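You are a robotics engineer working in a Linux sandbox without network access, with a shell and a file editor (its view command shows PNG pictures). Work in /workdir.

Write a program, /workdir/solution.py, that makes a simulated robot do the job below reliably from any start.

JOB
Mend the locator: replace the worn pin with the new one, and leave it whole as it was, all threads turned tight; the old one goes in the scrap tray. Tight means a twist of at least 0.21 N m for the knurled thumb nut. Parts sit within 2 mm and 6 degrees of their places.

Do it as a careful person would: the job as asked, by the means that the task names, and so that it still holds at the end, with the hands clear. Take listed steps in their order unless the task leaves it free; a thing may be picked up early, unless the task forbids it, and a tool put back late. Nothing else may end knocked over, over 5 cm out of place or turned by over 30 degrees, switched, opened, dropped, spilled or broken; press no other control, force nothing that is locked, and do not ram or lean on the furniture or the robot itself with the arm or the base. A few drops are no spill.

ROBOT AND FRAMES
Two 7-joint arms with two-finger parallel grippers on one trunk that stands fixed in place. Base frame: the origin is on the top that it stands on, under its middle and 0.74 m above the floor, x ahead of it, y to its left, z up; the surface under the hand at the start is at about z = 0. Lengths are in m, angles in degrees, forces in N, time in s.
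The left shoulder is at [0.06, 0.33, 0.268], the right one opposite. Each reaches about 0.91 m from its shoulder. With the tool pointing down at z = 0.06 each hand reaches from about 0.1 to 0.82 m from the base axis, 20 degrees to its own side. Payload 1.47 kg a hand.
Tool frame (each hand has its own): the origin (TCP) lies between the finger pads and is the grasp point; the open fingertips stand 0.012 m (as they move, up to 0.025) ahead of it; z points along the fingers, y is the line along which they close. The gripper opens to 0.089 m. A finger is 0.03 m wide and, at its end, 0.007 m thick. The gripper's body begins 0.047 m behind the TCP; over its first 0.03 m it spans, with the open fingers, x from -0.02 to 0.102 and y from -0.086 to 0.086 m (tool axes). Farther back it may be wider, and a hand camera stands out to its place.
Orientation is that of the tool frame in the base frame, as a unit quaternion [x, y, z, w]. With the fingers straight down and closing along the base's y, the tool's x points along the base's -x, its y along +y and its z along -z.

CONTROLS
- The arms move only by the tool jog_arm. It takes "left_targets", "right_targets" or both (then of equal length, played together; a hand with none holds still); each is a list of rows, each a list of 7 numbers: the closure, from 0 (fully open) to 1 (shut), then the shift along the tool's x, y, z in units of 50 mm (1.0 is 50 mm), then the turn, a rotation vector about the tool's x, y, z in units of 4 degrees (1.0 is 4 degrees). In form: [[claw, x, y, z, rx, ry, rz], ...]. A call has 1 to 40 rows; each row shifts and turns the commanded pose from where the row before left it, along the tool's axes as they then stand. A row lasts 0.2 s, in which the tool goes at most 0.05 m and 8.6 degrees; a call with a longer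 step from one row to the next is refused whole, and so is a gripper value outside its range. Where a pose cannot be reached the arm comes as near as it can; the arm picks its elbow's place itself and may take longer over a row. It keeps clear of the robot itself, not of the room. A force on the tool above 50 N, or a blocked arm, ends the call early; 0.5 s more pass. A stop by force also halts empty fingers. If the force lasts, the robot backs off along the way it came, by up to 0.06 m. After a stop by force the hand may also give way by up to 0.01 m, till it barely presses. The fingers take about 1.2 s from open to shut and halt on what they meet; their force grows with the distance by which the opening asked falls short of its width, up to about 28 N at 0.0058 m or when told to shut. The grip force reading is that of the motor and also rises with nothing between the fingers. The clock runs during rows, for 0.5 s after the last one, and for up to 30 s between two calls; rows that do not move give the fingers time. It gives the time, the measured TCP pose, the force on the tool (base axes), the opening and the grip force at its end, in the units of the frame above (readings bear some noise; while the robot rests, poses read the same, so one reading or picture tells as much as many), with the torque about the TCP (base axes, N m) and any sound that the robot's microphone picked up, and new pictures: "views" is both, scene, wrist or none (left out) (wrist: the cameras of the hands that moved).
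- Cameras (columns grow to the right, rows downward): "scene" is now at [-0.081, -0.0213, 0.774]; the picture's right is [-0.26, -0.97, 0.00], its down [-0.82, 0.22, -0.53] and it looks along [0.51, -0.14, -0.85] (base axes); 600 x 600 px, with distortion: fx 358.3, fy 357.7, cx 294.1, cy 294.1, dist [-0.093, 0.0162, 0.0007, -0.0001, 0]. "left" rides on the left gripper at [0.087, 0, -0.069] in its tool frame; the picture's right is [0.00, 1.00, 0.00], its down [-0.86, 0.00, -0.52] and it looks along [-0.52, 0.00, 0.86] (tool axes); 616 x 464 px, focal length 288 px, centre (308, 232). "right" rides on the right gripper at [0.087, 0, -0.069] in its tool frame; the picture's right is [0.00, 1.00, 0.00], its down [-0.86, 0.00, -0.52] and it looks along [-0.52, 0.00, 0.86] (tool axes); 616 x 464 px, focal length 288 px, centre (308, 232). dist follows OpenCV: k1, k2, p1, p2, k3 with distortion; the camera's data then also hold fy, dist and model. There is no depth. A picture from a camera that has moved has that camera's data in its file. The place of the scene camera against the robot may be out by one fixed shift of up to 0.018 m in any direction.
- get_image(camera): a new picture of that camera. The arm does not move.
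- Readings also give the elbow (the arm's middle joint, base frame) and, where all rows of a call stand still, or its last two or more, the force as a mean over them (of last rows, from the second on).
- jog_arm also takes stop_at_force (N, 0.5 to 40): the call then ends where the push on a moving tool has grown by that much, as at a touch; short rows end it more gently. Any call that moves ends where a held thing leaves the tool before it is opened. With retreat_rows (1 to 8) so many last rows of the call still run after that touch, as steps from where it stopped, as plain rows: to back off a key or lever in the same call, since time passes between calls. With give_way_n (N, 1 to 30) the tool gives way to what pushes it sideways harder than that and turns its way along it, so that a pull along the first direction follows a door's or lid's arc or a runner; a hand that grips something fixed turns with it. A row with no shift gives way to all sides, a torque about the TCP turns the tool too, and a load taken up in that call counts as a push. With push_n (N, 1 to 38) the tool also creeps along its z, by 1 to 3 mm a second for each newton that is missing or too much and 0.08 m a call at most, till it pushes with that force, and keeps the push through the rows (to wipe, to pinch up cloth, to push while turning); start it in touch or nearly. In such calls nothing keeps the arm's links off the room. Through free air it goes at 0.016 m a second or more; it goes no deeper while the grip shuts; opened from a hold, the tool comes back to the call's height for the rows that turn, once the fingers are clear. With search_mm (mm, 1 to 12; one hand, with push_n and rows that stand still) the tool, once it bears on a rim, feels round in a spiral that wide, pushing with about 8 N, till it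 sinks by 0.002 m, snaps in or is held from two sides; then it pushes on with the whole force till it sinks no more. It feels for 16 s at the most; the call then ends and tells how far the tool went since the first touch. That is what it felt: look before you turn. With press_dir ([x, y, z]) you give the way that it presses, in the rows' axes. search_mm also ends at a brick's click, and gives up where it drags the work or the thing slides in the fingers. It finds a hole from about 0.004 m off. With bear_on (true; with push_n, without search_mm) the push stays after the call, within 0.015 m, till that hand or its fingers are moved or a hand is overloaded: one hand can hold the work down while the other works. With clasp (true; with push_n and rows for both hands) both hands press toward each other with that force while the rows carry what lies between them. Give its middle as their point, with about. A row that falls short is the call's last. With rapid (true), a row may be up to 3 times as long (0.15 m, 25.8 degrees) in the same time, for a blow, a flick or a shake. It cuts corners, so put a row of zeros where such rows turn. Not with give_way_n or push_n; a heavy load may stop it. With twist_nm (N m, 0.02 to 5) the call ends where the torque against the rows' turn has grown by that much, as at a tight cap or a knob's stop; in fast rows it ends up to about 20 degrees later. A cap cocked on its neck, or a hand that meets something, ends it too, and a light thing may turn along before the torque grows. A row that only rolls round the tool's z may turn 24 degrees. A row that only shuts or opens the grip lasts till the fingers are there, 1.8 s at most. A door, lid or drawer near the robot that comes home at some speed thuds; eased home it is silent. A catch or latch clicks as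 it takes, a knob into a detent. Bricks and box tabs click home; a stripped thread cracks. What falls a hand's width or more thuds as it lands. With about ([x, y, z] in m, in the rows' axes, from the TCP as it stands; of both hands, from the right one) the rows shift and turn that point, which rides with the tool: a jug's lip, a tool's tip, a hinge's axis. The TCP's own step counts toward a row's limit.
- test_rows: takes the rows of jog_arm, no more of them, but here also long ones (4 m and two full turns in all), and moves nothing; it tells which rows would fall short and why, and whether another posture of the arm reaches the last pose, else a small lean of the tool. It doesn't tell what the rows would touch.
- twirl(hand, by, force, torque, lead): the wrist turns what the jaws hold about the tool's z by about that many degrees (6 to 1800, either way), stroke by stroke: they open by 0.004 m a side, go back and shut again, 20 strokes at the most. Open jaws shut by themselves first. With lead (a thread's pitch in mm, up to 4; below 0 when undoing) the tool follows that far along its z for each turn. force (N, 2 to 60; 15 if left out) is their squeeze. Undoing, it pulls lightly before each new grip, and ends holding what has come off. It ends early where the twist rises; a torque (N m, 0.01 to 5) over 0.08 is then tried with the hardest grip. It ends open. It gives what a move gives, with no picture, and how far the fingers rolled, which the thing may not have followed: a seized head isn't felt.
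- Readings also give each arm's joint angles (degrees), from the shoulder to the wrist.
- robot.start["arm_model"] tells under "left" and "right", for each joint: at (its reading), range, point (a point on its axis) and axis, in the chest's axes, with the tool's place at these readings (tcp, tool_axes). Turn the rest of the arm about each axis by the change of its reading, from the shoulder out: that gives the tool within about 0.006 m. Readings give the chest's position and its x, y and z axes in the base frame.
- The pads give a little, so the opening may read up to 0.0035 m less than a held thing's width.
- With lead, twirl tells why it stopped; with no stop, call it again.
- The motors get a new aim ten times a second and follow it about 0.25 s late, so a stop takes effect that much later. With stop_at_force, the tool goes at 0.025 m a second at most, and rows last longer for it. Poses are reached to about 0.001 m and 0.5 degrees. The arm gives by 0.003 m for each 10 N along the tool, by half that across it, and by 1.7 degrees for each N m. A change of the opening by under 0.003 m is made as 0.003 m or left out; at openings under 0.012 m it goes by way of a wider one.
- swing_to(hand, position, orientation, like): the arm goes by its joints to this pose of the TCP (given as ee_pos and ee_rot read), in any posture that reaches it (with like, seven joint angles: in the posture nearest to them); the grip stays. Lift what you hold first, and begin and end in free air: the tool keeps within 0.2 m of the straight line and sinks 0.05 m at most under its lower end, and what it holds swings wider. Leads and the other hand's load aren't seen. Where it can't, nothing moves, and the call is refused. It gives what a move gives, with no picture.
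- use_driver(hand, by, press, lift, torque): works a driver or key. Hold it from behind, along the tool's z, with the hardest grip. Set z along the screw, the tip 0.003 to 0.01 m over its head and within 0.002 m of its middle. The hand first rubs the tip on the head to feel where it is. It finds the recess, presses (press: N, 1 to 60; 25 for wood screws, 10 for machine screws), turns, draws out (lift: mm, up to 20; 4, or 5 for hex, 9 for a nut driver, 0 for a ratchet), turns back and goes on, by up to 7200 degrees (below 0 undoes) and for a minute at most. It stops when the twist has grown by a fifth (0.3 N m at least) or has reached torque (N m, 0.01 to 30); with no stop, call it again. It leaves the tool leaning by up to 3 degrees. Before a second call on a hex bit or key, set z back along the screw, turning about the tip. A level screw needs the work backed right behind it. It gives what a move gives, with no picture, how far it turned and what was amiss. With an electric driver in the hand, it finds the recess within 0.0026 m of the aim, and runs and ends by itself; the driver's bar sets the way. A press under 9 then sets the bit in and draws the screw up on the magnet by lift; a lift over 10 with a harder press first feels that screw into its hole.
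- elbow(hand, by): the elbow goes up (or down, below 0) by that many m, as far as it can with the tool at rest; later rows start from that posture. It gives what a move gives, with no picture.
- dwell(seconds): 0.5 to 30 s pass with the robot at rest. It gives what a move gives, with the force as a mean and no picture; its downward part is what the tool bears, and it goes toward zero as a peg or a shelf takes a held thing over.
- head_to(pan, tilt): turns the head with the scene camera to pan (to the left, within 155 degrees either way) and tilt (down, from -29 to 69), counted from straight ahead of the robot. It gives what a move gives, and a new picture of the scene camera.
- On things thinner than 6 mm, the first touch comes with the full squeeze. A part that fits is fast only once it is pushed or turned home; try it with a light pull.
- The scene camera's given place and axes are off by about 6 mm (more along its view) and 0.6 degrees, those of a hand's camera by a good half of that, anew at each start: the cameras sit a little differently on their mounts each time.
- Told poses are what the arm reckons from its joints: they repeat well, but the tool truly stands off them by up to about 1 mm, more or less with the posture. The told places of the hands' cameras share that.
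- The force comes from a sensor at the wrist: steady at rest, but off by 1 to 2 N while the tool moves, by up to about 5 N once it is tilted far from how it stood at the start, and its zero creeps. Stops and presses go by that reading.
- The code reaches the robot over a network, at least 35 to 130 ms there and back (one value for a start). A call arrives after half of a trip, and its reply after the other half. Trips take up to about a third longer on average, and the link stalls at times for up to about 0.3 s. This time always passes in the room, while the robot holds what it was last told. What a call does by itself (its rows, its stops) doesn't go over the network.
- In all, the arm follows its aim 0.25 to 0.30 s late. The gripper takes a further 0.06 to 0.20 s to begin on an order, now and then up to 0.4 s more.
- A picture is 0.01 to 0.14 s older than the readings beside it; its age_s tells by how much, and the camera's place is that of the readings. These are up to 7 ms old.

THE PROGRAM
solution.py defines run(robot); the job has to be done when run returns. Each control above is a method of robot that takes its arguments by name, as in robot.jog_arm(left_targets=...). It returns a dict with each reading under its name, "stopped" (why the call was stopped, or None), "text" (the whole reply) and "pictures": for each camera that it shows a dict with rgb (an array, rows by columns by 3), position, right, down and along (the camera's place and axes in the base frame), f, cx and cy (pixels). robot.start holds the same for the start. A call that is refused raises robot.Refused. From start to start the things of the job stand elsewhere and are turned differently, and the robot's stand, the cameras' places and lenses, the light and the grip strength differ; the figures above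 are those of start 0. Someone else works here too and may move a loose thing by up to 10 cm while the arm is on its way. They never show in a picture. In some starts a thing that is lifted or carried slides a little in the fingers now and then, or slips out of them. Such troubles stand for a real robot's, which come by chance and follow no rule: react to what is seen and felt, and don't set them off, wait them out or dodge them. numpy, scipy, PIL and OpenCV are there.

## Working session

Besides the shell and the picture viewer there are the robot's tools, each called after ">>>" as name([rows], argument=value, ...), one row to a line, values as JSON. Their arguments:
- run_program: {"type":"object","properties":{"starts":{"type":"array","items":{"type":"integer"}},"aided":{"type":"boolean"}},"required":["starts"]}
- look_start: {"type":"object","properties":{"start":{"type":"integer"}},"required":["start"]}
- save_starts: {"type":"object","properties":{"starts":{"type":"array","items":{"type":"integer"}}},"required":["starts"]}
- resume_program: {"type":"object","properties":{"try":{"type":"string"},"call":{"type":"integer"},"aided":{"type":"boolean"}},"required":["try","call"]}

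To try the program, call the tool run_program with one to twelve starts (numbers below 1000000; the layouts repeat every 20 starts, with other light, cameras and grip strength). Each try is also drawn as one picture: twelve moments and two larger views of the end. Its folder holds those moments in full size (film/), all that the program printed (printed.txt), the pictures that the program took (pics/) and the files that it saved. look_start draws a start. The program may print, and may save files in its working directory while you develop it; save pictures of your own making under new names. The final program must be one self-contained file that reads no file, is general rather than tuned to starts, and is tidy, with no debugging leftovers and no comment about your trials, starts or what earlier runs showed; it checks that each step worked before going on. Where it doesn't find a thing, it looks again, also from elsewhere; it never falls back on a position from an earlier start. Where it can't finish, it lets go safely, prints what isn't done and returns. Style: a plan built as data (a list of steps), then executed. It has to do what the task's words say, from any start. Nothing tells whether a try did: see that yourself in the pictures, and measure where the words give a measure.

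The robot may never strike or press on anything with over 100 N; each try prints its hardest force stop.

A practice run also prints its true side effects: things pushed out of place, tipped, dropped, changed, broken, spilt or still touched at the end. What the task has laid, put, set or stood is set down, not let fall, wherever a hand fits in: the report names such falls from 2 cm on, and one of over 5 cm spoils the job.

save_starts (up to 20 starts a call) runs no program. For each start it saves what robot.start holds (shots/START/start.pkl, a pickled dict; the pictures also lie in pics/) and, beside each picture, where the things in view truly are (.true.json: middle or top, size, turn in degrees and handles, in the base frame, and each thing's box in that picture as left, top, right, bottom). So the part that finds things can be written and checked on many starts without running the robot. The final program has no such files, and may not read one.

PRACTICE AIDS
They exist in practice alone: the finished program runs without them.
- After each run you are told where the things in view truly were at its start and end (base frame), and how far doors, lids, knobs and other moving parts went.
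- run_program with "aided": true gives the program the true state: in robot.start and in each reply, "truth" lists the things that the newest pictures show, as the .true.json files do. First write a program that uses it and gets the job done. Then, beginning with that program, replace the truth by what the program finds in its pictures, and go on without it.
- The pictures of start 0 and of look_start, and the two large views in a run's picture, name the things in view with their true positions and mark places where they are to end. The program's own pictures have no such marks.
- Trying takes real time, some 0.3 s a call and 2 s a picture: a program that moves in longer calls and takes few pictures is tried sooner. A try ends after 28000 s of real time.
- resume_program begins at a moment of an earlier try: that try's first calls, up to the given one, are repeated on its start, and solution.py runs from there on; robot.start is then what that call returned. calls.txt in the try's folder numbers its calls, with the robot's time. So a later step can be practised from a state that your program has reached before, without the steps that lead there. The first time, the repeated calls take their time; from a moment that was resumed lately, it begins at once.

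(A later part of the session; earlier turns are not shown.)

```bash
cd /workdir && cat dev/p0_head.py dev/p1_shapes.py dev/p1_vision.py
```

```text
"""Mend the locator: swap its worn pin for the new one and screw it together again.

Lengths are in metres, angles in degrees, forces in newtons. A hand's attitude is a roll about the
vertical and then a tilt about the line along which the fingers close (above 0: camera side up).
"""
from collections import namedtuple
from itertools import islice, product

import cv2
import numpy as np
from scipy import ndimage
from scipy.optimize import approx_fprime, least_squares
from scipy.spatial.transform import Rotation

UP = np.array([0.0, 0.0, 1.0])


class Trouble(Exception):
    """Something did not go as it should; the step may be tried again."""


# ---------------------------------------------------------------- geometry

Pose = namedtuple("Pose", "axes at")


def turn(axis, degrees):
    return Rotation.from_euler(axis, degrees, degrees=True).as_matrix()


def apply(pose, points):
    return np.asarray(points) @ pose.axes.T + pose.at


def compose(outer, inner):
    return Pose(outer.axes @ inner.axes, apply(outer, inner.at))


def invert(pose):
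    return Pose(pose.axes.T, -pose.axes.T @ pose.at)


def heading(vector):
    return np.degrees(np.arctan2(vector[1], vector[0]))


def wrap(angle, period=360.0):
    return (angle + period / 2) % period - period / 2


def attitude(roll, tilt=0.0):
    return turn("y", 180) @ turn("z", roll) @ turn("y", tilt)


def at_height(point, z):
    return np.array([point[0], point[1], z])


# ---------------------------------------------------------------- the things of the job

# A shape is a colour and convex pieces, in a frame with its origin under the middle and x along its length.
Shape = namedtuple("Shape", "colour pieces")


def box(length, width, bottom, top):
    return np.array(list(product((-length / 2, length / 2), (-width / 2, width / 2), (bottom, top))))


def drum(*rings):
    """A round piece from rings (radius, height)."""
    around = np.linspace(0, 2 * np.pi, 24, endpoint=False)
    return np.array([(r * np.cos(a), r * np.sin(a), z) for r, z in rings for a in around])


def filled(piece, spacing):
    """Points all through a piece of eight corners."""
    points = piece.reshape(2, 2, 2, 3)
    for axis in range(3):
        first, last = np.split(points, 2, axis)
        shares = np.linspace(0, 1, 2 + int(np.linalg.norm(last - first, axis=-1).max() / spacing))
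        points = np.concatenate([first + share * (last - first) for share in shares], axis)
    return points.reshape(-1, 3)


def placed(x, y, z, yaw=0.0):
    return Pose(turn("z", yaw), np.array([x, y, z], float))


STUD, STUD_TOP, POST_TOP, PIN_TOP = 0.042, 0.142, 0.104, 0.169
PITCH, THREAD_START = 0.00125, 0.1396
TRAY_FLOOR, HOLDER_FLOOR = 0.004, 0.008

NUT = Shape("brass", [drum((0.014, 0.006), (0.014, 0.018)), drum((0.008, 0), (0.008, 0.006))])
PLATE = Shape("blue", [box(0.124, 0.050, 0, 0.012)])
BLOCK = Shape("grey", [box(0.116, 0.042, 0, 0.016), drum((0.0155, 0.016), (0.0155, 0.022))])
PIN_PIECES = [drum((0.008, 0.025), (0.008, 0.075), (0.006, 0.084), (0.003, 0.090)),
              drum((0.011, 0.020), (0.011, 0.025)), drum((0.006, 0), (0.006, 0.020))]
NEW_PIN, WORN_PIN = Shape("brass", PIN_PIECES), Shape("dark", PIN_PIECES)
TRAY = Shape("red", [np.r_[box(0.150, 0.108, 0.03, 0.035), box(0.138, 0.120, 0.03, 0.035), box(0.138, 0.108, 0, 0)]])
TRAY_INSIDE = box(0.132, 0.102, 0, TRAY_FLOOR)
HOLDER = drum((0.032, 0), (0.032, 0.028))
FIXTURE = [box(0.150, 0.100, 0, 0.014), box(0.112, 0.070, 0, 0.030), box(0.110, 0.034, 0, POST_TOP)] + [
    drum((0.004, POST_TOP), (0.004, STUD_TOP)) + [x, 0, 0] for x in (-STUD, STUD)]
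ROBOT = [drum((0.055, 0), (0.055, 0.6)), box(0.15, 0.07, 0, 0.16)] + [
    drum((0.07, 0), (0.07, 0.36)) + [0.06, y, 0] for y in (-0.33, 0.33)]

NUT_SEATS = [placed(-STUD, 0, 0.132), placed(STUD, 0, 0.132)]
BLOCK_SEAT, PLATE_SEAT, PIN_SEAT = placed(0, 0, 0.116), placed(0, 0, POST_TOP), placed(0, 0, 0.079)
NUT_PAIR = Shape("brass", [apply(seat, NUT.pieces[0]) for seat in NUT_SEATS])

BAR_PROPS = [(lean, 0) for lean in (20, 40, 90, 140, 160)] + [(0, bank) for bank in (25, 55, 90, 132, 155)]
PIN_PROPS = [(lean, 0) for lean in (25, 50, 72, 112, 135)]


class Part:
    """A loose part: jaws `width` apart hold it at `hold` over its foot, their tips `depth` beyond that.

    It can rest at any of `leans` from upright. A sight of it counts if the share `clarity` of its outline fits.
    `pose` is where it was last seen or left. While `hand` holds it, `grip` is its pose in the tool frame.
    """

    def __init__(self, name, shape, seat, width, hold, depth, leans, clarity):
        self.name, self.shape, self.seat = name, shape, seat
        self.width, self.hold, self.depth = width, np.array([0, 0, hold]), depth
        self.leans, self.clarity = leans, clarity
        self.corners = np.concatenate(shape.pieces)
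        self.body = filled(np.array(list(product(*zip(self.corners.min(axis=0), self.corners.max(axis=0))))), 0.008)
        self.is_bar, self.is_pin, self.is_nut = width > 0.04, shape.pieces is PIN_PIECES, shape is NUT
        self.flat = [(lean, 0) for lean in leans if lean != 90 or not self.is_bar]
        self.propped = BAR_PROPS if self.is_bar else PIN_PROPS if self.is_pin else []
        self.pose = self.hand = self.grip = None
        self.seated, self.lost, self.bad_grasps = shape is not NEW_PIN, False, []

    def astray(self, complaint):
        """Notes that the part has to be looked for, and gives the trouble to raise."""
        self.lost, self.seated = True, False
        return Trouble(f"the {self.name} {complaint}")

    def rests(self, level, slants):
        """Poses, but for their place, in which it touches a level. A slant is a lean and a turn about its length."""
        for lean, bank in slants:
            for yaw in range(0, 360 if lean % 180 or bank else 180 if self.is_bar else 1, 12):
                axes = turn("z", yaw) @ turn("y", lean) @ turn("x", bank)
                yield Pose(axes, UP * (level - (self.corners @ axes.T)[:, 2].min()))


def new_parts():
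    return {part.name: part for part in (
        Part("first nut", NUT, NUT_SEATS[0], 0.028, 0.012, 0.009, (0, 47, 90, 180), 0.5),
        Part("second nut", NUT, NUT_SEATS[1], 0.028, 0.012, 0.009, (0, 47, 90, 180), 0.5),
        Part("rest block", BLOCK, BLOCK_SEAT, 0.042, 0.008, 0.0055, (0, 90, 180), 0.5),
        Part("keeper plate", PLATE, PLATE_SEAT, 0.050, 0.006, 0.004, (0, 90), 0.55),
        Part("worn pin", WORN_PIN, PIN_SEAT, 0.016, 0.064, 0.012, (0, 93.3), 0.3),
        Part("new pin", NEW_PIN, PIN_SEAT, 0.016, 0.060, 0.015, (0, 93.3), 0.35))}


def is_banked(pose):
    """Whether a bar is turned well up toward one of its long edges."""
    return abs(pose.axes[2, 1]) > 0.6


def upright_tilt(grip):
    """The tilt of the hand at which a part so gripped stands upright."""
    return np.degrees(np.arctan2(grip.axes[0, 2], -grip.axes[2, 2]))


def lean_of(pose):
    return np.degrees(np.arccos(np.clip(pose.axes[2, 2], -1, 1)))


# ---------------------------------------------------------------- seeing

Edges = namedtuple("Edges", "points normals found tried")
Match = namedtuple("Match", "score pose")


class Camera:
    """A hand's camera. `mount` corrects its told place: a turn and a shift in the camera's own axes."""

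    def __init__(self):
        pitch = turn("y", -31.15)
        self.nominal = Pose(pitch @ turn("z", 90), np.array([0.0867, 0.0, -0.069]))
        self.mount = np.zeros(6)
        self.table = None

    @property
    def on_tool(self):
        turned = Rotation.from_rotvec(self.mount[:3], degrees=True).as_matrix()
        return compose(self.nominal, Pose(turned, self.mount[3:]))


def table_colour(rgb):
    """The mean colour of the commonest tint in a picture that shows mostly table."""
    pixels = rgb[::4, ::4].reshape(-1, 3)
    pixels = pixels[pixels[:, 1] > 0.6 * np.median(pixels[:, 1])]
    tint = np.log(pixels[:, [0, 2]] / pixels[:, [1]])
    greenest = np.argsort(tint.sum(axis=1))[:len(tint) // 3]
    near = np.linalg.norm(tint - np.median(tint[greenest], axis=0), axis=1) < 0.09
    return np.median(pixels[near], axis=0)


def coloured(shape, pose):
    """The pieces of a shape that show its colour. A block lying flat mirrors the table in its sides."""
    if shape is not BLOCK or is_banked(pose):
        return shape.pieces
    corners, upward = shape.pieces[0], np.abs(pose.axes[2]).argmax()
    return [corners[np.argsort(corners[:, upward] * pose.axes[2, upward])[4:]]]


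class View:
    """A picture from a hand, sorted into colours by their tint against the green table."""

    def __init__(self, camera, picture, tcp, opening):
        self.camera, self.focal = camera, picture["f"]
        self.centre = np.array([picture["cx"], picture["cy"]]) - 0.5
        axes = np.column_stack([picture["right"], picture["down"], picture["along"]])
        self.tool = Pose(Rotation.from_matrix(axes @ camera.nominal.axes.T).as_matrix(), tcp)
        self.rgb = picture["rgb"].astype(np.float32)
        smooth = cv2.GaussianBlur(self.rgb, (0, 0), 1.0) + 6
        if camera.table is None:
            camera.table = table_colour(smooth)
        red, green, blue = np.moveaxis(np.log(smooth / camera.table), -1, 0)
        red, blue = red - green, blue - green
        self.masks = {"green": (red + blue < 0.2) & (blue > -0.17) & (blue - red < 0.25) & (green > -1.2),
                      "brass": (blue < -0.22) & (red > 0.12) & (red < 0.85),
                      "blue": blue - red > 0.33,
                      "red": (red > 0.95) & (blue > -0.35)}
        self.masks["dark"] = ~np.any(list(self.masks.values()), axis=0) & (red < 0.55) & (green < 0.05)
        self.masks["grey"] = self.masks["dark"] & (red + blue > 0.25)
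        self.masks["red"] = ndimage.binary_fill_holes(self.masks["red"])
        self.hidden = self.silhouette(finger_pieces(opening), self.tool, 3)

    @property
    def eye(self):
        return compose(self.tool, self.camera.on_tool)

    def project(self, points):
        local = apply(invert(self.eye), points)
        return self.centre + self.focal * local[..., :2] / np.maximum(local[..., 2:], 0.005)

    def on_level(self, pixel, z):
        """The point at height z that is seen at this pixel; None if the ray hardly sinks."""
        eye = self.eye
        ray = eye.axes @ np.r_[(pixel - self.centre) / self.focal, 1]
        return eye.at + ray * (z - eye.at[2]) / ray[2] if ray[2] < -0.25 * np.linalg.norm(ray) else None

    def at(self, mask, pixels, outside=False):
        column, row = np.moveaxis(np.round(pixels).astype(int), -1, 0)
        inside = (row >= 0) & (row < mask.shape[0]) & (column >= 0) & (column < mask.shape[1])
        return np.where(inside, mask[row.clip(0, mask.shape[0] - 1), column.clip(0, mask.shape[1] - 1)], outside)

    def silhouette(self, pieces, pose, margin=0):
        return draw([self.project(apply(pose, piece)) for piece in pieces], self.rgb.shape[:2], margin)

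    def outline(self, shape, pose):
        """Points along the shape's outline, in its own frame, and their outward normals in the picture."""
        points, normals = [], []
        for piece in coloured(shape, pose):
            pixels = self.project(apply(pose, piece))
            hull = cv2.convexHull(pixels.astype(np.float32), returnPoints=False).ravel()
            sides = pixels[np.roll(hull, -1)] - pixels[hull]
            lengths = np.linalg.norm(sides, axis=1) + 1e-9
            stations = np.arange(1, lengths.sum(), max(2.5, lengths.sum() / 150))
            side = np.searchsorted(lengths.cumsum(), stations)
            share = (1 - (lengths.cumsum()[side] - stations) / lengths[side])[:, None]
            points.append(piece[hull[side]] * (1 - share) + piece[np.roll(hull, -1)[side]] * share)
            normals.append(sides[side, ::-1] * [1, -1] / lengths[side, None])
        points, normals = np.concatenate(points), np.concatenate(normals)
        outer = ~self.at(self.silhouette(coloured(shape, pose), pose), self.project(apply(pose, points)) + 2 * normals)
        return points[outer], normals[outer]

    def edges(self, shape, pose, covers, reach):
        """For each visible point of the outline, the nearest place where the shape's colour ends."""
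        hidden = self.hidden
        for other, its_pose in covers:
            hidden = hidden | self.silhouette(other.pieces, its_pose, 2)
        points, normals = self.outline(shape, pose)
        pixels = self.project(apply(pose, points))
        seen = ~self.at(hidden, pixels, True) & ~self.at(hidden, pixels + 2 * normals, True)
        points, normals, pixels = points[seen], normals[seen], pixels[seen]
        steps = np.arange(-reach - 2, reach + 2.1)
        across = pixels[:, None] + steps[:, None] * normals[:, None]
        own, clear = self.at(self.masks[shape.colour], across), ~self.at(hidden, across, True)
        ends = own[:, :-3] & own[:, 1:-2] & ~own[:, 2:-1] & ~own[:, 3:] & clear[:, 2:-1]
        offsets = np.where(ends, steps[1:-2] + 0.5, np.inf)
        offset = offsets[np.arange(len(offsets)), np.abs(offsets).argmin(axis=1)]
        met = np.isfinite(offset)
        points, normals, found = points[met], normals[met], pixels[met] + offset[met, None] * normals[met]
        for _ in range(2):
            across = found[:, None] + np.linspace(-2.5, 2.5, 11)[:, None] * normals[:, None]
            profile = np.stack([ndimage.map_coordinates(self.rgb[..., k], across.T[::-1], order=1, mode="nearest").T
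                                for k in range(3)], axis=-1)
            inner, outer = profile[:, :2].mean(axis=1), profile[:, -2:].mean(axis=1)
            contrast = np.sum((inner - outer) ** 2, axis=1, keepdims=True) + 1e-6
            share = np.einsum("nkc,nc->nk", profile - outer[:, None], inner - outer) / contrast
            found = found + np.clip(5.5 * (share.mean(axis=1) - 0.5), -1, 1)[:, None] * normals
        return Edges(points, normals, found, int(seen.sum()))

    def share_of(self, colour, shape, pose):
        """The share of this colour where the shape would be seen."""
        body = self.silhouette(coloured(shape, pose), pose) & ~self.hidden
        return self.masks[colour][body].sum() / max(body.sum(), 1)

    def brightness(self, pieces, pose):
        return np.median(np.r_[1, self.rgb[self.silhouette(pieces, pose) & ~self.hidden, 1] + 1])

    def overlap(self, shape, pose):
        """From 0 to 1: how well the shape's colour fills the shape there, and no more than that."""
        pieces = coloured(shape, pose)
        rim = self.silhouette(pieces, pose, 6) & ~self.silhouette(pieces, pose) & ~self.hidden
        spill = self.masks[shape.colour][rim].sum() / max(rim.sum(), 1)
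        return self.share_of(shape.colour, shape, pose) * (1 - spill / 2)

    def spot(self, shape, rests, near=None):
        """Rough matches of the shape to the patches of its colour, best first. A rest is a pose whose place is open."""
        own = self.masks[shape.colour] & ~self.hidden
        own = cv2.morphologyEx(own.astype(np.uint8), cv2.MORPH_OPEN, np.ones((3, 3), np.uint8))
        stats, middles = cv2.connectedComponentsWithStats(own)[2:]
        pad, corners, matches = 250, np.concatenate(shape.pieces), []
        votes = np.pad(np.where(self.hidden, 0, own * 2.0 - 1), pad).astype(np.float32)
        for k, rest in product(np.argsort(-stats[1:, 4])[:25] + 1, rests):
            middle = apply(rest, corners).mean(axis=0)
            point = self.on_level(middles[k], middle[2])
            if point is None or near is not None and np.linalg.norm((point - near)[:2]) > 0.1:
                continue
            pose = Pose(rest.axes, rest.at + point - middle)
            hulls = [self.project(apply(pose, piece)) for piece in coloured(shape, pose)]
            origin = np.floor(np.concatenate(hulls).min(axis=0)).astype(int) - 6
            size = np.ceil(np.concatenate(hulls).max(axis=0)).astype(int) + 6 - origin
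            slack = int(max(size.max() * 0.4, stats[k, 2:4].max() * 0.5))
            low, high = np.maximum(origin + pad - slack, 0), origin + pad + size + slack
            window = votes[low[1]:high[1], low[0]:high[0]]
            if size.max() > 450 or window.shape[0] < size[1] or window.shape[1] < size[0]:
                continue
            hulls = [hull - origin for hull in hulls]
            body = draw(hulls, size[::-1])
            if not 0.15 * body.sum() < stats[k, 4] < 8 * body.sum():
                continue
            rim = draw(hulls, size[::-1], 5) & ~draw(hulls, size[::-1], 1)
            pattern = (body / body.sum() - 0.6 * rim / rim.sum()).astype(np.float32) / 1.6
            _, score, _, best = cv2.minMaxLoc(cv2.matchTemplate(window, pattern, cv2.TM_CCORR))
            moved = self.on_level(middles[k] + low + best - pad - origin, middle[2])
            if moved is not None:
                matches.append(Match(score, Pose(rest.axes, rest.at + moved - middle)))
        return sorted(matches, key=lambda match: -match.score)


def draw(hulls, size, margin=0):
    mask = np.zeros(tuple(size), np.uint8)
    for pixels in hulls:
        cv2.fillConvexPoly(mask, cv2.convexHull((np.clip(pixels, -4000, 4000) * 16).astype(np.int32)), 1, shift=4)
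    return cv2.dilate(mask, cv2.getStructuringElement(cv2.MORPH_ELLIPSE, (2 * margin + 1,) * 2)) > 0


def fit(scene, spread, reaches=(10, 5, 3, 2)):
    """Fits parameters, expected at 0 +- spread, so that outlines meet the edges in the pictures.

    scene(parameters) lists (view, shape, pose, covers). Gives the parameters and the share of outline that fits.
    """
    spread = np.array(spread, float)

    def misses(scaled, edges):
        return [np.sum(edge.normals * (view.project(apply(pose, edge.points)) - edge.found), axis=1)
                for (view, _, pose, _), edge in zip(scene(scaled * spread), edges)]

    scaled = np.zeros(len(spread))
    for reach in reaches:
        edges = [view.edges(*seen, reach) for view, *seen in scene(scaled * spread)]
        weights = np.concatenate([np.full(len(edge.found), np.sqrt(20 / max(edge.tried, 60))) for edge in edges])

        def cost(trial):
            miss = np.concatenate(misses(trial, edges))
            return np.r_[trial, weights * miss / np.sqrt(1 + (3 * miss / reach) ** 2) ** 0.75]

        scaled = least_squares(cost, scaled, max_nfev=15, jac=lambda trial: approx_fprime(trial, cost, 1e-4)).x
    fitting = np.abs(np.concatenate(misses(scaled, edges))) < 1.2
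    return scaled * spread, fitting.sum() / max(sum(edge.tried for edge in edges), 20)


def nudged(pose, change, pivot=(0, 0, 0)):
    """The pose shifted by change[:3] and turned by change[3:] about a point of its own, in the outer axes."""
    axes = Rotation.from_rotvec(change[3:], degrees=True).as_matrix() @ pose.axes
    return Pose(axes, apply(pose, pivot) + change[:3] - axes @ pivot)


def assembled(view, locator):
    """The scene of the whole locator, for fit."""
    pin, block = (WORN_PIN, compose(locator, PIN_SEAT)), (BLOCK, compose(locator, BLOCK_SEAT))
    nuts = [(NUT, compose(locator, seat)) for seat in NUT_SEATS]
    return [(view, *nut, [pin]) for nut in nuts] + [(view, PLATE, compose(locator, PLATE_SEAT), [pin, block] + nuts)]


def calibrate(views, rough):
    """Fits the locator's pose and the camera's mount together to one hand's views of it."""
    def scene(change):
        views[0].camera.mount = change[3:]
        return [seen for view in views for seen in assembled(view, slid(rough, change))]

    change, share = fit(scene, [0.01, 0.01, 3] + [0.5] * 3 + [0.003] * 3, (24, 12, 6, 3, 2))
    scene(change)
    return Match(share, slid(rough, change))


def slid(pose, change):
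    """The pose shifted by change[:2] on its level and turned by change[2] about the vertical."""
    return Pose(turn("z", change[2]) @ pose.axes, pose.at + [change[0], change[1], 0])


def laid(part, pose, level):
    """The pose in which a part comes to rest on a level when it is let go in this one."""
    lean = lean_of(pose)
    wanted = min({*part.leans, 180}, key=lambda rest: abs(rest - lean))
    about = np.cross(UP, pose.axes[:, 2]) + [1e-9, 0, 0]
    pose = nudged(pose, np.r_[0, 0, 0, about / np.linalg.norm(about) * (wanted - lean)], part.hold)
    return Pose(pose.axes, pose.at + UP * (level - apply(pose, part.corners)[:, 2].min()))


def held_pose(view, part, fresh=False):
    """Where a held part lies in the tool frame, and the share of its outline that bears this out.

    A part that has just been gripped is still at its height, but may have been pushed aside. Later it slides down.
    """
    down = -view.tool.axes[2] * [1, 0, 1]
    aside = np.cross(down, [0, 1, 0])
    slides = [nudged(part.grip, np.r_[down * slide, 0, 0, 0]) for slide in np.arange(-0.004, 0.03, 0.002)]
    start = part.grip if fresh else max(slides, key=lambda grip: view.overlap(part.shape, compose(view.tool, grip)))

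    def moved(change):
        return nudged(start, np.r_[down * change[0] + aside * change[1], 0, change[2], 0], part.hold)

    spread = [0.004, 0.001, 1.5] if part.is_bar else [0.0002, 0.001, 0.3] if fresh else [0.004, 0.0002, 0.5]
    change, share = fit(lambda change: [(view, part.shape, compose(view.tool, moved(change)), [])], spread)
    return moved(change), share


def shows_bore(view, pose):
    """Whether the dark bore of an upright nut shows in the middle of its top."""
    return view.brightness([drum((0.002, 0.018))], pose) < 0.75 * view.brightness([drum((0.012, 0.018))], pose)


def seated_rise(view, part, seat, others):
    """How far a part stands over its seat, and the share of its outline that bears this out."""
    shape = Shape(part.shape.colour, PIN_PIECES[:1]) if part.is_pin else part.shape
    covers = [(other, pose) for other, pose in others if pose.at[2] > seat.at[2] or other.pieces is PIN_PIECES]
    change, share = fit(lambda change: [(view, shape, nudged(seat, [*change, 0, 0, 0]), covers)],
                        [0.0004, 0.0004, 0.005], (8, 4, 2))
    return change[2], share


def overlap_in(views, part, pose):
    return np.mean([view.overlap(part.shape, pose) for view in views])


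def is_wrong_way_up(views, pose):
    """Whether the views belie this pose of the block: its bright boss shows only if it is on top."""
    if is_banked(pose) or abs(pose.axes[2, 2]) < 0.5:
        return False
    boss = drum((0.0155, 0.022 if pose.axes[2, 2] > 0 else 0))
    contrasts = [view.brightness([boss], pose) / view.brightness(coloured(BLOCK, pose), pose) for view in views]
    return (max(contrasts) > 1.6) != (pose.axes[2, 2] > 0)


def fitted(views, part, rough, levels, free):
    """The pose near a rough one that best explains several views; it only slides on its level unless it is free."""
    middle = part.corners.mean(axis=0)
    change, share = fit(lambda change: [(view, part.shape, nudged(rough, change, middle), []) for view in views],
                        [0.005, 0.005, 0.005, 8, 8, 8] if free else [0.005, 0.005, 1e-7, 1e-4, 1e-4, 8], (12, 6, 3, 2))
    pose = nudged(rough, change, middle)
    if overlap_in(views, part, pose) < 0.6 or part.shape is BLOCK and is_wrong_way_up(views, pose):
        return Match(0, None)
    rest = laid(part, pose, min(levels, key=lambda level: abs(level - apply(pose, part.corners)[:, 2].min())))
    at_rest = np.abs(apply(rest, part.corners) - apply(pose, part.corners)).max() < 0.006
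    return Match(share - 0.1 * free, rest if at_rest else pose)


def measure(views, part, point, levels, is_vacant):
    """The best match of a part near a point to several views: at rest on one of the levels, or else propped up."""
    best = Match(0, None)
    for slants in (part.flat, part.propped):
        rests = [rest for level in levels for rest in part.rests(level, slants)]
        roughs = [pose for view in views for score, pose in view.spot(part.shape, rests, point)[:150]
                  if score > 0.3 and is_vacant(pose)]
        roughs.sort(key=lambda rough: -overlap_in(views, part, rough))
        for rough, free in product(roughs[:5], (False, True)):
            match = fitted(views, part, rough, levels, free)
            if match.score > best.score and is_vacant(match.pose):
                best = match
            if best.score > 0.85:
                return best
    return best
```

```bash
cd /workdir && cat dev/p2_hand.py dev/p3_chart.py dev/p5_plan.py
```

```text
# ---------------------------------------------------------------- hands

FULL_OPENING, WRIST = 0.0888, 0.247
EASY_POSTURE = [15, -50, -28, 128, -22, 97, -72]
Stance = namedtuple("Stance", "at roll tilt")


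def pose_of(stance):
    return Pose(attitude(stance.roll, stance.tilt), np.asarray(stance.at, float))


def raised(stance, by):
    return stance._replace(at=stance.at + by * UP)


def fingertip(opening):
    """How far the fingertips stand ahead of the TCP."""
    return np.interp(opening, [0.0, 0.022, 0.036, 0.049, 0.062, 0.089],
                     [0.0246, 0.0254, 0.0246, 0.0232, 0.0208, 0.0122])


def finger_pieces(opening):
    """The two fingers and their links, as pieces of eight corners in the tool frame."""
    tip, inner = fingertip(opening), opening / 2
    blade = [(x, inner + y, tip + z) for x in (-0.015, 0.015)
             for y, z in ((0, 0), (0.007, 0), (0, -0.05), (0.012, -0.05))]
    link = [(x, y, z) for x in (-0.02, 0.02) for y, z in
            ((inner + 0.002, tip - 0.045), (inner + 0.028, tip - 0.045), (0.02, -0.07), (inner + 0.04, -0.07))]
    return [np.array(piece) * [1, side, 1] for piece in (blade, link) for side in (1, -1)]


def body_cloud(opening):
    """Points through the fingers' linkage, the camera and the wrist, in the tool frame."""
    pieces = [box(0.054, 0.112 + 0.84 * opening, -0.09, -0.045), box(0.09, 0.05, -0.12, -0.043) + [0.063, 0, 0],
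              box(0.1, 0.12, -0.25, -0.078)]
    return np.concatenate([filled(piece, 0.012) for piece in pieces])


def gripper_cloud(*openings):
    fingers = [filled(piece, 0.006) for opening in openings for piece in finger_pieces(opening)]
    return np.concatenate(fingers + [body_cloud(max(openings))])


class Hand:
    """One arm with its gripper and camera. `aim` is the pose that the arm was last told to hold."""

    def __init__(self, robot, name):
        self.robot, self.name, self.reply = robot, name, robot.start
        self.side = 1 if name == "right" else -1
        self.shoulder = np.array(robot.start["arm_model"][name]["point"][0][:2])
        self.camera, self.locator, self.part = Camera(), None, None
        self.parked = self.fell_short = False
        self.closure = max(0.0, 1 - self.opening / FULL_OPENING)
        self.roll = self.roll_at(self.pose.at, self.reading("joint angles")[6])
        self.adopt_pose()

    def reading(self, what):
        return np.array(self.reply[f"{self.name}_{what}"])

    @property
    def pose(self):
        return Pose(Rotation.from_quat(self.reading("ee_rot")).as_matrix(), self.reading("ee_pos"))

    @property
    def stance(self):
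        return Stance(self.aim.at, self.roll, self.tilt)

    @property
    def opening(self):
        return float(self.reading("grip_width"))

    @property
    def is_wound_up(self):
        """Whether the arm has failed to follow, its shoulder is near its stops or its wrist is bent over backward."""
        joints = self.reading("joint angles")
        return self.fell_short or np.abs(joints[:3]).max() > 130 or abs(joints[4]) > 100 or joints[5] < 0

    def adopt_pose(self):
        self.aim = self.pose
        self.roll += wrap(90 - heading(self.aim.axes[:, 1]) - self.roll)
        self.tilt = np.degrees(np.arctan2(self.aim.axes[2, 0], -self.aim.axes[2, 2]))

    def reach(self, point):
        return np.linalg.norm(np.asarray(point)[..., :2] - self.shoulder, axis=-1)

    def is_cramped(self, stance):
        """Whether a stance brings the wrist so near to the shoulder that the arm has to fold right up."""
        return self.reach(apply(pose_of(stance), [0, 0, -WRIST])) < 0.28

    def roll_at(self, point, wrist):
        """The roll at which the last joint reads about `wrist` with the tool over this point."""
        return self.side * (wrist + 180) - heading(point[:2] - self.shoulder)

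    def rolls_like(self, roll, point, period):
        """The rolls that equal this one within the period and that the wrist can take, easiest first."""
        middle, easy = self.roll_at(point, 0), self.roll_at(point, -70)
        rolls = np.arange(middle - 155 + (roll - middle + 155) % period, middle + 155, period)
        return sorted(rolls, key=lambda candidate: abs(candidate - easy))

    def rows(self, stances, step, swing):
        """Rows from the aim through the stances, each of at most `step` and `swing`."""
        rows, last, start = [], self.aim, np.hstack(self.stance)
        for end in map(np.hstack, stances):
            span = end - start
            count = int(np.ceil(max(np.linalg.norm(span[:3]) / step, np.linalg.norm(span[3:]) / swing, 0.5)))
            for state in np.linspace(start, end, count + 1)[1:]:
                pose = Pose(attitude(*state[3:]), state[:3])
                change = compose(invert(last), pose)
                twist = Rotation.from_matrix(change.axes).as_rotvec(degrees=True)
                rows.append([float(v) for v in (self.closure, *change.at / 0.05, *twist / 4)])
                last = pose
            start = end
        return rows

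    def can_follow(self, stances):
        try:
            reply = self.robot.test_rows(**{f"{self.name}_targets": self.rows(stances, 0.15, 45)})
        except self.robot.Refused:
            return False
        return "every row is in reach" in reply["text"]

    def jog(self, rows, **options):
        """Plays rows; tells why they were stopped, if they were."""
        for k in range(0, len(rows), 40):
            self.reply = self.robot.jog_arm(**{f"{self.name}_targets": rows[k:k + 40]}, **options)
            if self.reply["stopped"]:
                self.adopt_pose()
                if "left the tool" in self.reply["stopped"]:
                    raise Trouble(f"the {self.name} hand lost what it held")
                return self.reply["stopped"]
        return None

    def follow(self, stances, step, **options):
        stopped = self.jog(self.rows(stances, step, 7.5), **options)
        if not stopped:
            self.aim, self.roll, self.tilt = pose_of(stances[-1]), stances[-1].roll, stances[-1].tilt
        return stopped

    def glide(self, *stances, step=0.036, within=0.012):
        """A move through free air."""
        stopped = self.follow(stances, step)
        if stopped:
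            raise Trouble(f"the {self.name} arm was stopped ({stopped})")
        self.check_arrival(within)

    def check_arrival(self, within):
        miss = compose(invert(self.aim), self.pose)
        if max(np.linalg.norm(miss.at), 0.08 * Rotation.from_matrix(miss.axes).magnitude()) > within:
            self.fell_short = True
            self.adopt_pose()
            raise Trouble(f"the {self.name} arm fell short of its aim")

    def unwind(self, stance):
        """Rises as far as it can and then swings to a stance, which it takes with the arm in an easy posture."""
        self.glide(self.stance._replace(at=at_height(self.aim.at, stance.at[2] + 0.04)), within=0.2)
        self.adopt_pose()
        self.reply = self.robot.swing_to(hand=self.name, position=stance.at.tolist(), like=EASY_POSTURE,
                                         orientation=Rotation.from_matrix(pose_of(stance).axes).as_quat().tolist())
        self.roll, self.fell_short = stance.roll, False
        self.adopt_pose()

    def settle(self, stance, within=0.0005):
        """Comes down to a stance in small steps, correcting on the way what the arm's friction leaves over."""
        rise = float(np.clip(self.aim.at[2] - stance.at[2], 0, 0.006))
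        for _ in range(5):
            self.glide(raised(stance, rise), step=0.02)
            lean = Rotation.from_matrix(self.aim.axes.T @ self.pose.axes).as_rotvec(degrees=True)
            miss = self.pose.at - self.aim.at
            good = np.abs(miss).max() <= within and np.abs(lean).max() <= 800 * within
            if good and rise == 0:
                break
            if not good:
                self.aim = compose(self.aim, Pose(Rotation.from_rotvec(0.7 * lean, degrees=True).as_matrix(),
                                                  0.7 * miss @ self.aim.axes))
            rise = 0 if good else max(rise - 0.003, 0)
        else:
            self.glide(stance)

    def feel(self, rise, force, step=0.004):
        """Moves slowly straight up or down; True if it met something on the way."""
        return bool(self.follow([raised(self.stance, rise)], step, stop_at_force=force))

    def grope(self):
        """Pushes lightly down, feeling round in a spiral, until the held thing has found its way and bears again."""
        self.jog([[self.closure, 0, 0, 0, 0, 0, 0]] * 2, push_n=4, search_mm=4, press_dir=(-self.aim.axes[2]).tolist())
        self.adopt_pose()

    def drag(self, shift):
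        """Presses the fingertips down on what they touch, draws it along and lifts off."""
        stances = [self.stance] * 3 + [self.stance._replace(at=self.aim.at + shift)]
        self.follow(stances, 0.004, push_n=10, press_dir=(-self.aim.axes[2]).tolist())
        self.follow([raised(self.stance, 0.04)], 0.01)
        self.adopt_pose()

    def twist(self, degrees, sink=0.0, **options):
        """Rolls about the tool's own axis while sinking along it; tells why it was stopped, if it was."""
        count = max(1, int(np.ceil(abs(degrees) / 22)))
        row = [float(v) for v in (self.closure, 0, 0, sink / count / 0.05, 0, 0, degrees / count / 4)]
        roll, self.roll = self.roll, self.roll + degrees / 2
        stopped = self.jog([row] * count, **options)
        if not stopped:
            self.aim = compose(self.aim, placed(0, 0, sink, degrees))
            self.check_arrival(0.012)
            self.roll = roll + degrees
        return stopped

    def open_to(self, opening):
        closure = float(np.clip(1 - opening / FULL_OPENING, 0, 1))
        if closure != self.closure:
            self.closure = closure
            self.jog([[closure, 0, 0, 0, 0, 0, 0]])

    def look(self):
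        picture = self.robot.get_image(camera=self.name)["pictures"][self.name]
        return View(self.camera, picture, self.pose.at, self.opening)


# ---------------------------------------------------------------- the chart of the bench

class Chart:
    """Heights over the bench. Space counts as free where a picture has shown the table through it."""

    CORNER, CELL, SIZE = np.array([-0.15, -0.75]), 0.005, (200, 300)
    LEVELS = np.arange(0, 0.27, 0.02)

    def __init__(self):
        self.cells = self.CORNER + (np.moveaxis(np.indices(self.SIZE), 0, -1) + 0.5) * self.CELL
        coarse = self.cells[::2, ::2] + self.CELL / 2
        self.voxels = np.stack([np.dstack([coarse, np.full(coarse.shape[:2], z)]) for z in self.LEVELS])
        self.by_robot = np.any([self.footprint(piece, 0.12) for piece in ROBOT], axis=0)
        self.clear()

    def clear(self):
        self.unseen = np.ones(self.voxels.shape[:3], bool)

    def carve(self, view):
        table = cv2.morphologyEx(view.masks["green"].astype(np.uint8), cv2.MORPH_CLOSE, np.ones((3, 3), np.uint8))
        table = cv2.erode(table, cv2.getStructuringElement(cv2.MORPH_ELLIPSE, (13, 13)), borderValue=0) > 0
        table &= ~view.hidden
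        self.unseen[self.unseen] = ~view.at(table, view.project(self.voxels[self.unseen]))

    def beside_table(self):
        """The cells behind the table's near edge and beyond its sides."""
        beside = np.zeros(self.SIZE, bool)
        rows, columns = np.nonzero(ndimage.binary_opening(~self.unseen[0], np.ones((5, 5))))
        if len(rows):
            beside[:2 * rows.min() + 4] = beside[:, :2 * columns.min() + 6] = beside[:, 2 * columns.max() - 4:] = True
        return beside

    def is_on_table(self, point):
        """Whether the table has been seen on all sides of a point."""
        offsets = (self.voxels[0][~self.unseen[0]] - point)[:, :2]
        offsets = offsets[np.linalg.norm(offsets, axis=1) < 0.15]
        return len(offsets) > 0 and offsets.min(axis=0).max() < 0.01 and offsets.max(axis=0).min() > -0.01

    def carved_heights(self):
        """How high unseen space reaches. Only what could stand on the table counts; beside it is a low ledge."""
        heights, solid = np.where(self.unseen[0], 0.02, 0.0), self.unseen[0] & ~self.beside_table()[::2, ::2]
        for z, unseen in zip(self.LEVELS, self.unseen):
            solid = unseen & ndimage.binary_dilation(solid)
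            heights[solid] = z + 0.02
        return np.kron(heights, np.ones((2, 2)))

    def footprint(self, points, margin=0.0):
        return draw([(points[:, 1::-1] - self.CORNER[::-1]) / self.CELL - 0.5], self.SIZE, round(margin / self.CELL))

    def lookup(self, heights, points):
        index = np.clip(((points[..., :2] - self.CORNER) / self.CELL).astype(int), 0, np.array(self.SIZE) - 1)
        return heights[index[..., 0], index[..., 1]]

    def headroom(self, heights, cloud, stance):
        """The least height of the tool's points over what is under them."""
        points = apply(pose_of(stance), cloud)
        return np.min(points[:, 2] - self.lookup(heights, points))


# ---------------------------------------------------------------- the plan

Step = namedtuple("Step", "aim skill arguments")

PLAN = [
    Step("find the locator, the new pin and the scrap tray", Job.survey, ()),
    Step("take off the first nut", Job.take_off, ("first nut",)),
    Step("take off the second nut", Job.take_off, ("second nut",)),
    Step("take off the rest block", Job.take_off, ("rest block",)),
    Step("take off the keeper plate", Job.take_off, ("keeper plate",)),
    Step("lay the worn pin in the scrap tray", Job.scrap, ("worn pin",)),
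    Step("fit the new pin", Job.put_on, ("new pin",)),
    Step("fit the keeper plate", Job.put_on, ("keeper plate",)),
    Step("fit the rest block", Job.put_on, ("rest block",)),
    Step("screw on the first nut", Job.screw_on, ("first nut",)),
    Step("screw on the second nut", Job.screw_on, ("second nut",)),
    Step("make sure that the first nut is still tight", Job.screw_on, ("first nut",)),
    Step("make sure that the worn pin still lies in the tray", Job.scrap, ("worn pin",)),
    Step("take the hands clear", Job.withdraw, ()),
]
GIVE_UP = Step("let go safely", Job.stand_back, ())
ATTEMPTS = 8


def carry_out(job, step):
    """Does a step, trying again after trouble, now and then from a fresh start; False if it could not be done."""
    for attempt in range(ATTEMPTS):
        try:
            if attempt % 3 == 2:
                job.stand_back()
            elif attempt:
                job.recover()
            step.skill(job, *step.arguments)
            return True
        except (Trouble, job.robot.Refused) as trouble:
            print(f"{step.aim}: {trouble}")
    return False


def run(robot):
    job = Job(robot)
    for number, step in enumerate(PLAN):
        if not carry_out(job, step):
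            carry_out(job, GIVE_UP)
            print("Not done: " + "; ".join(left.aim for left in PLAN[number:]))
            return
    print("The locator is mended.")
```

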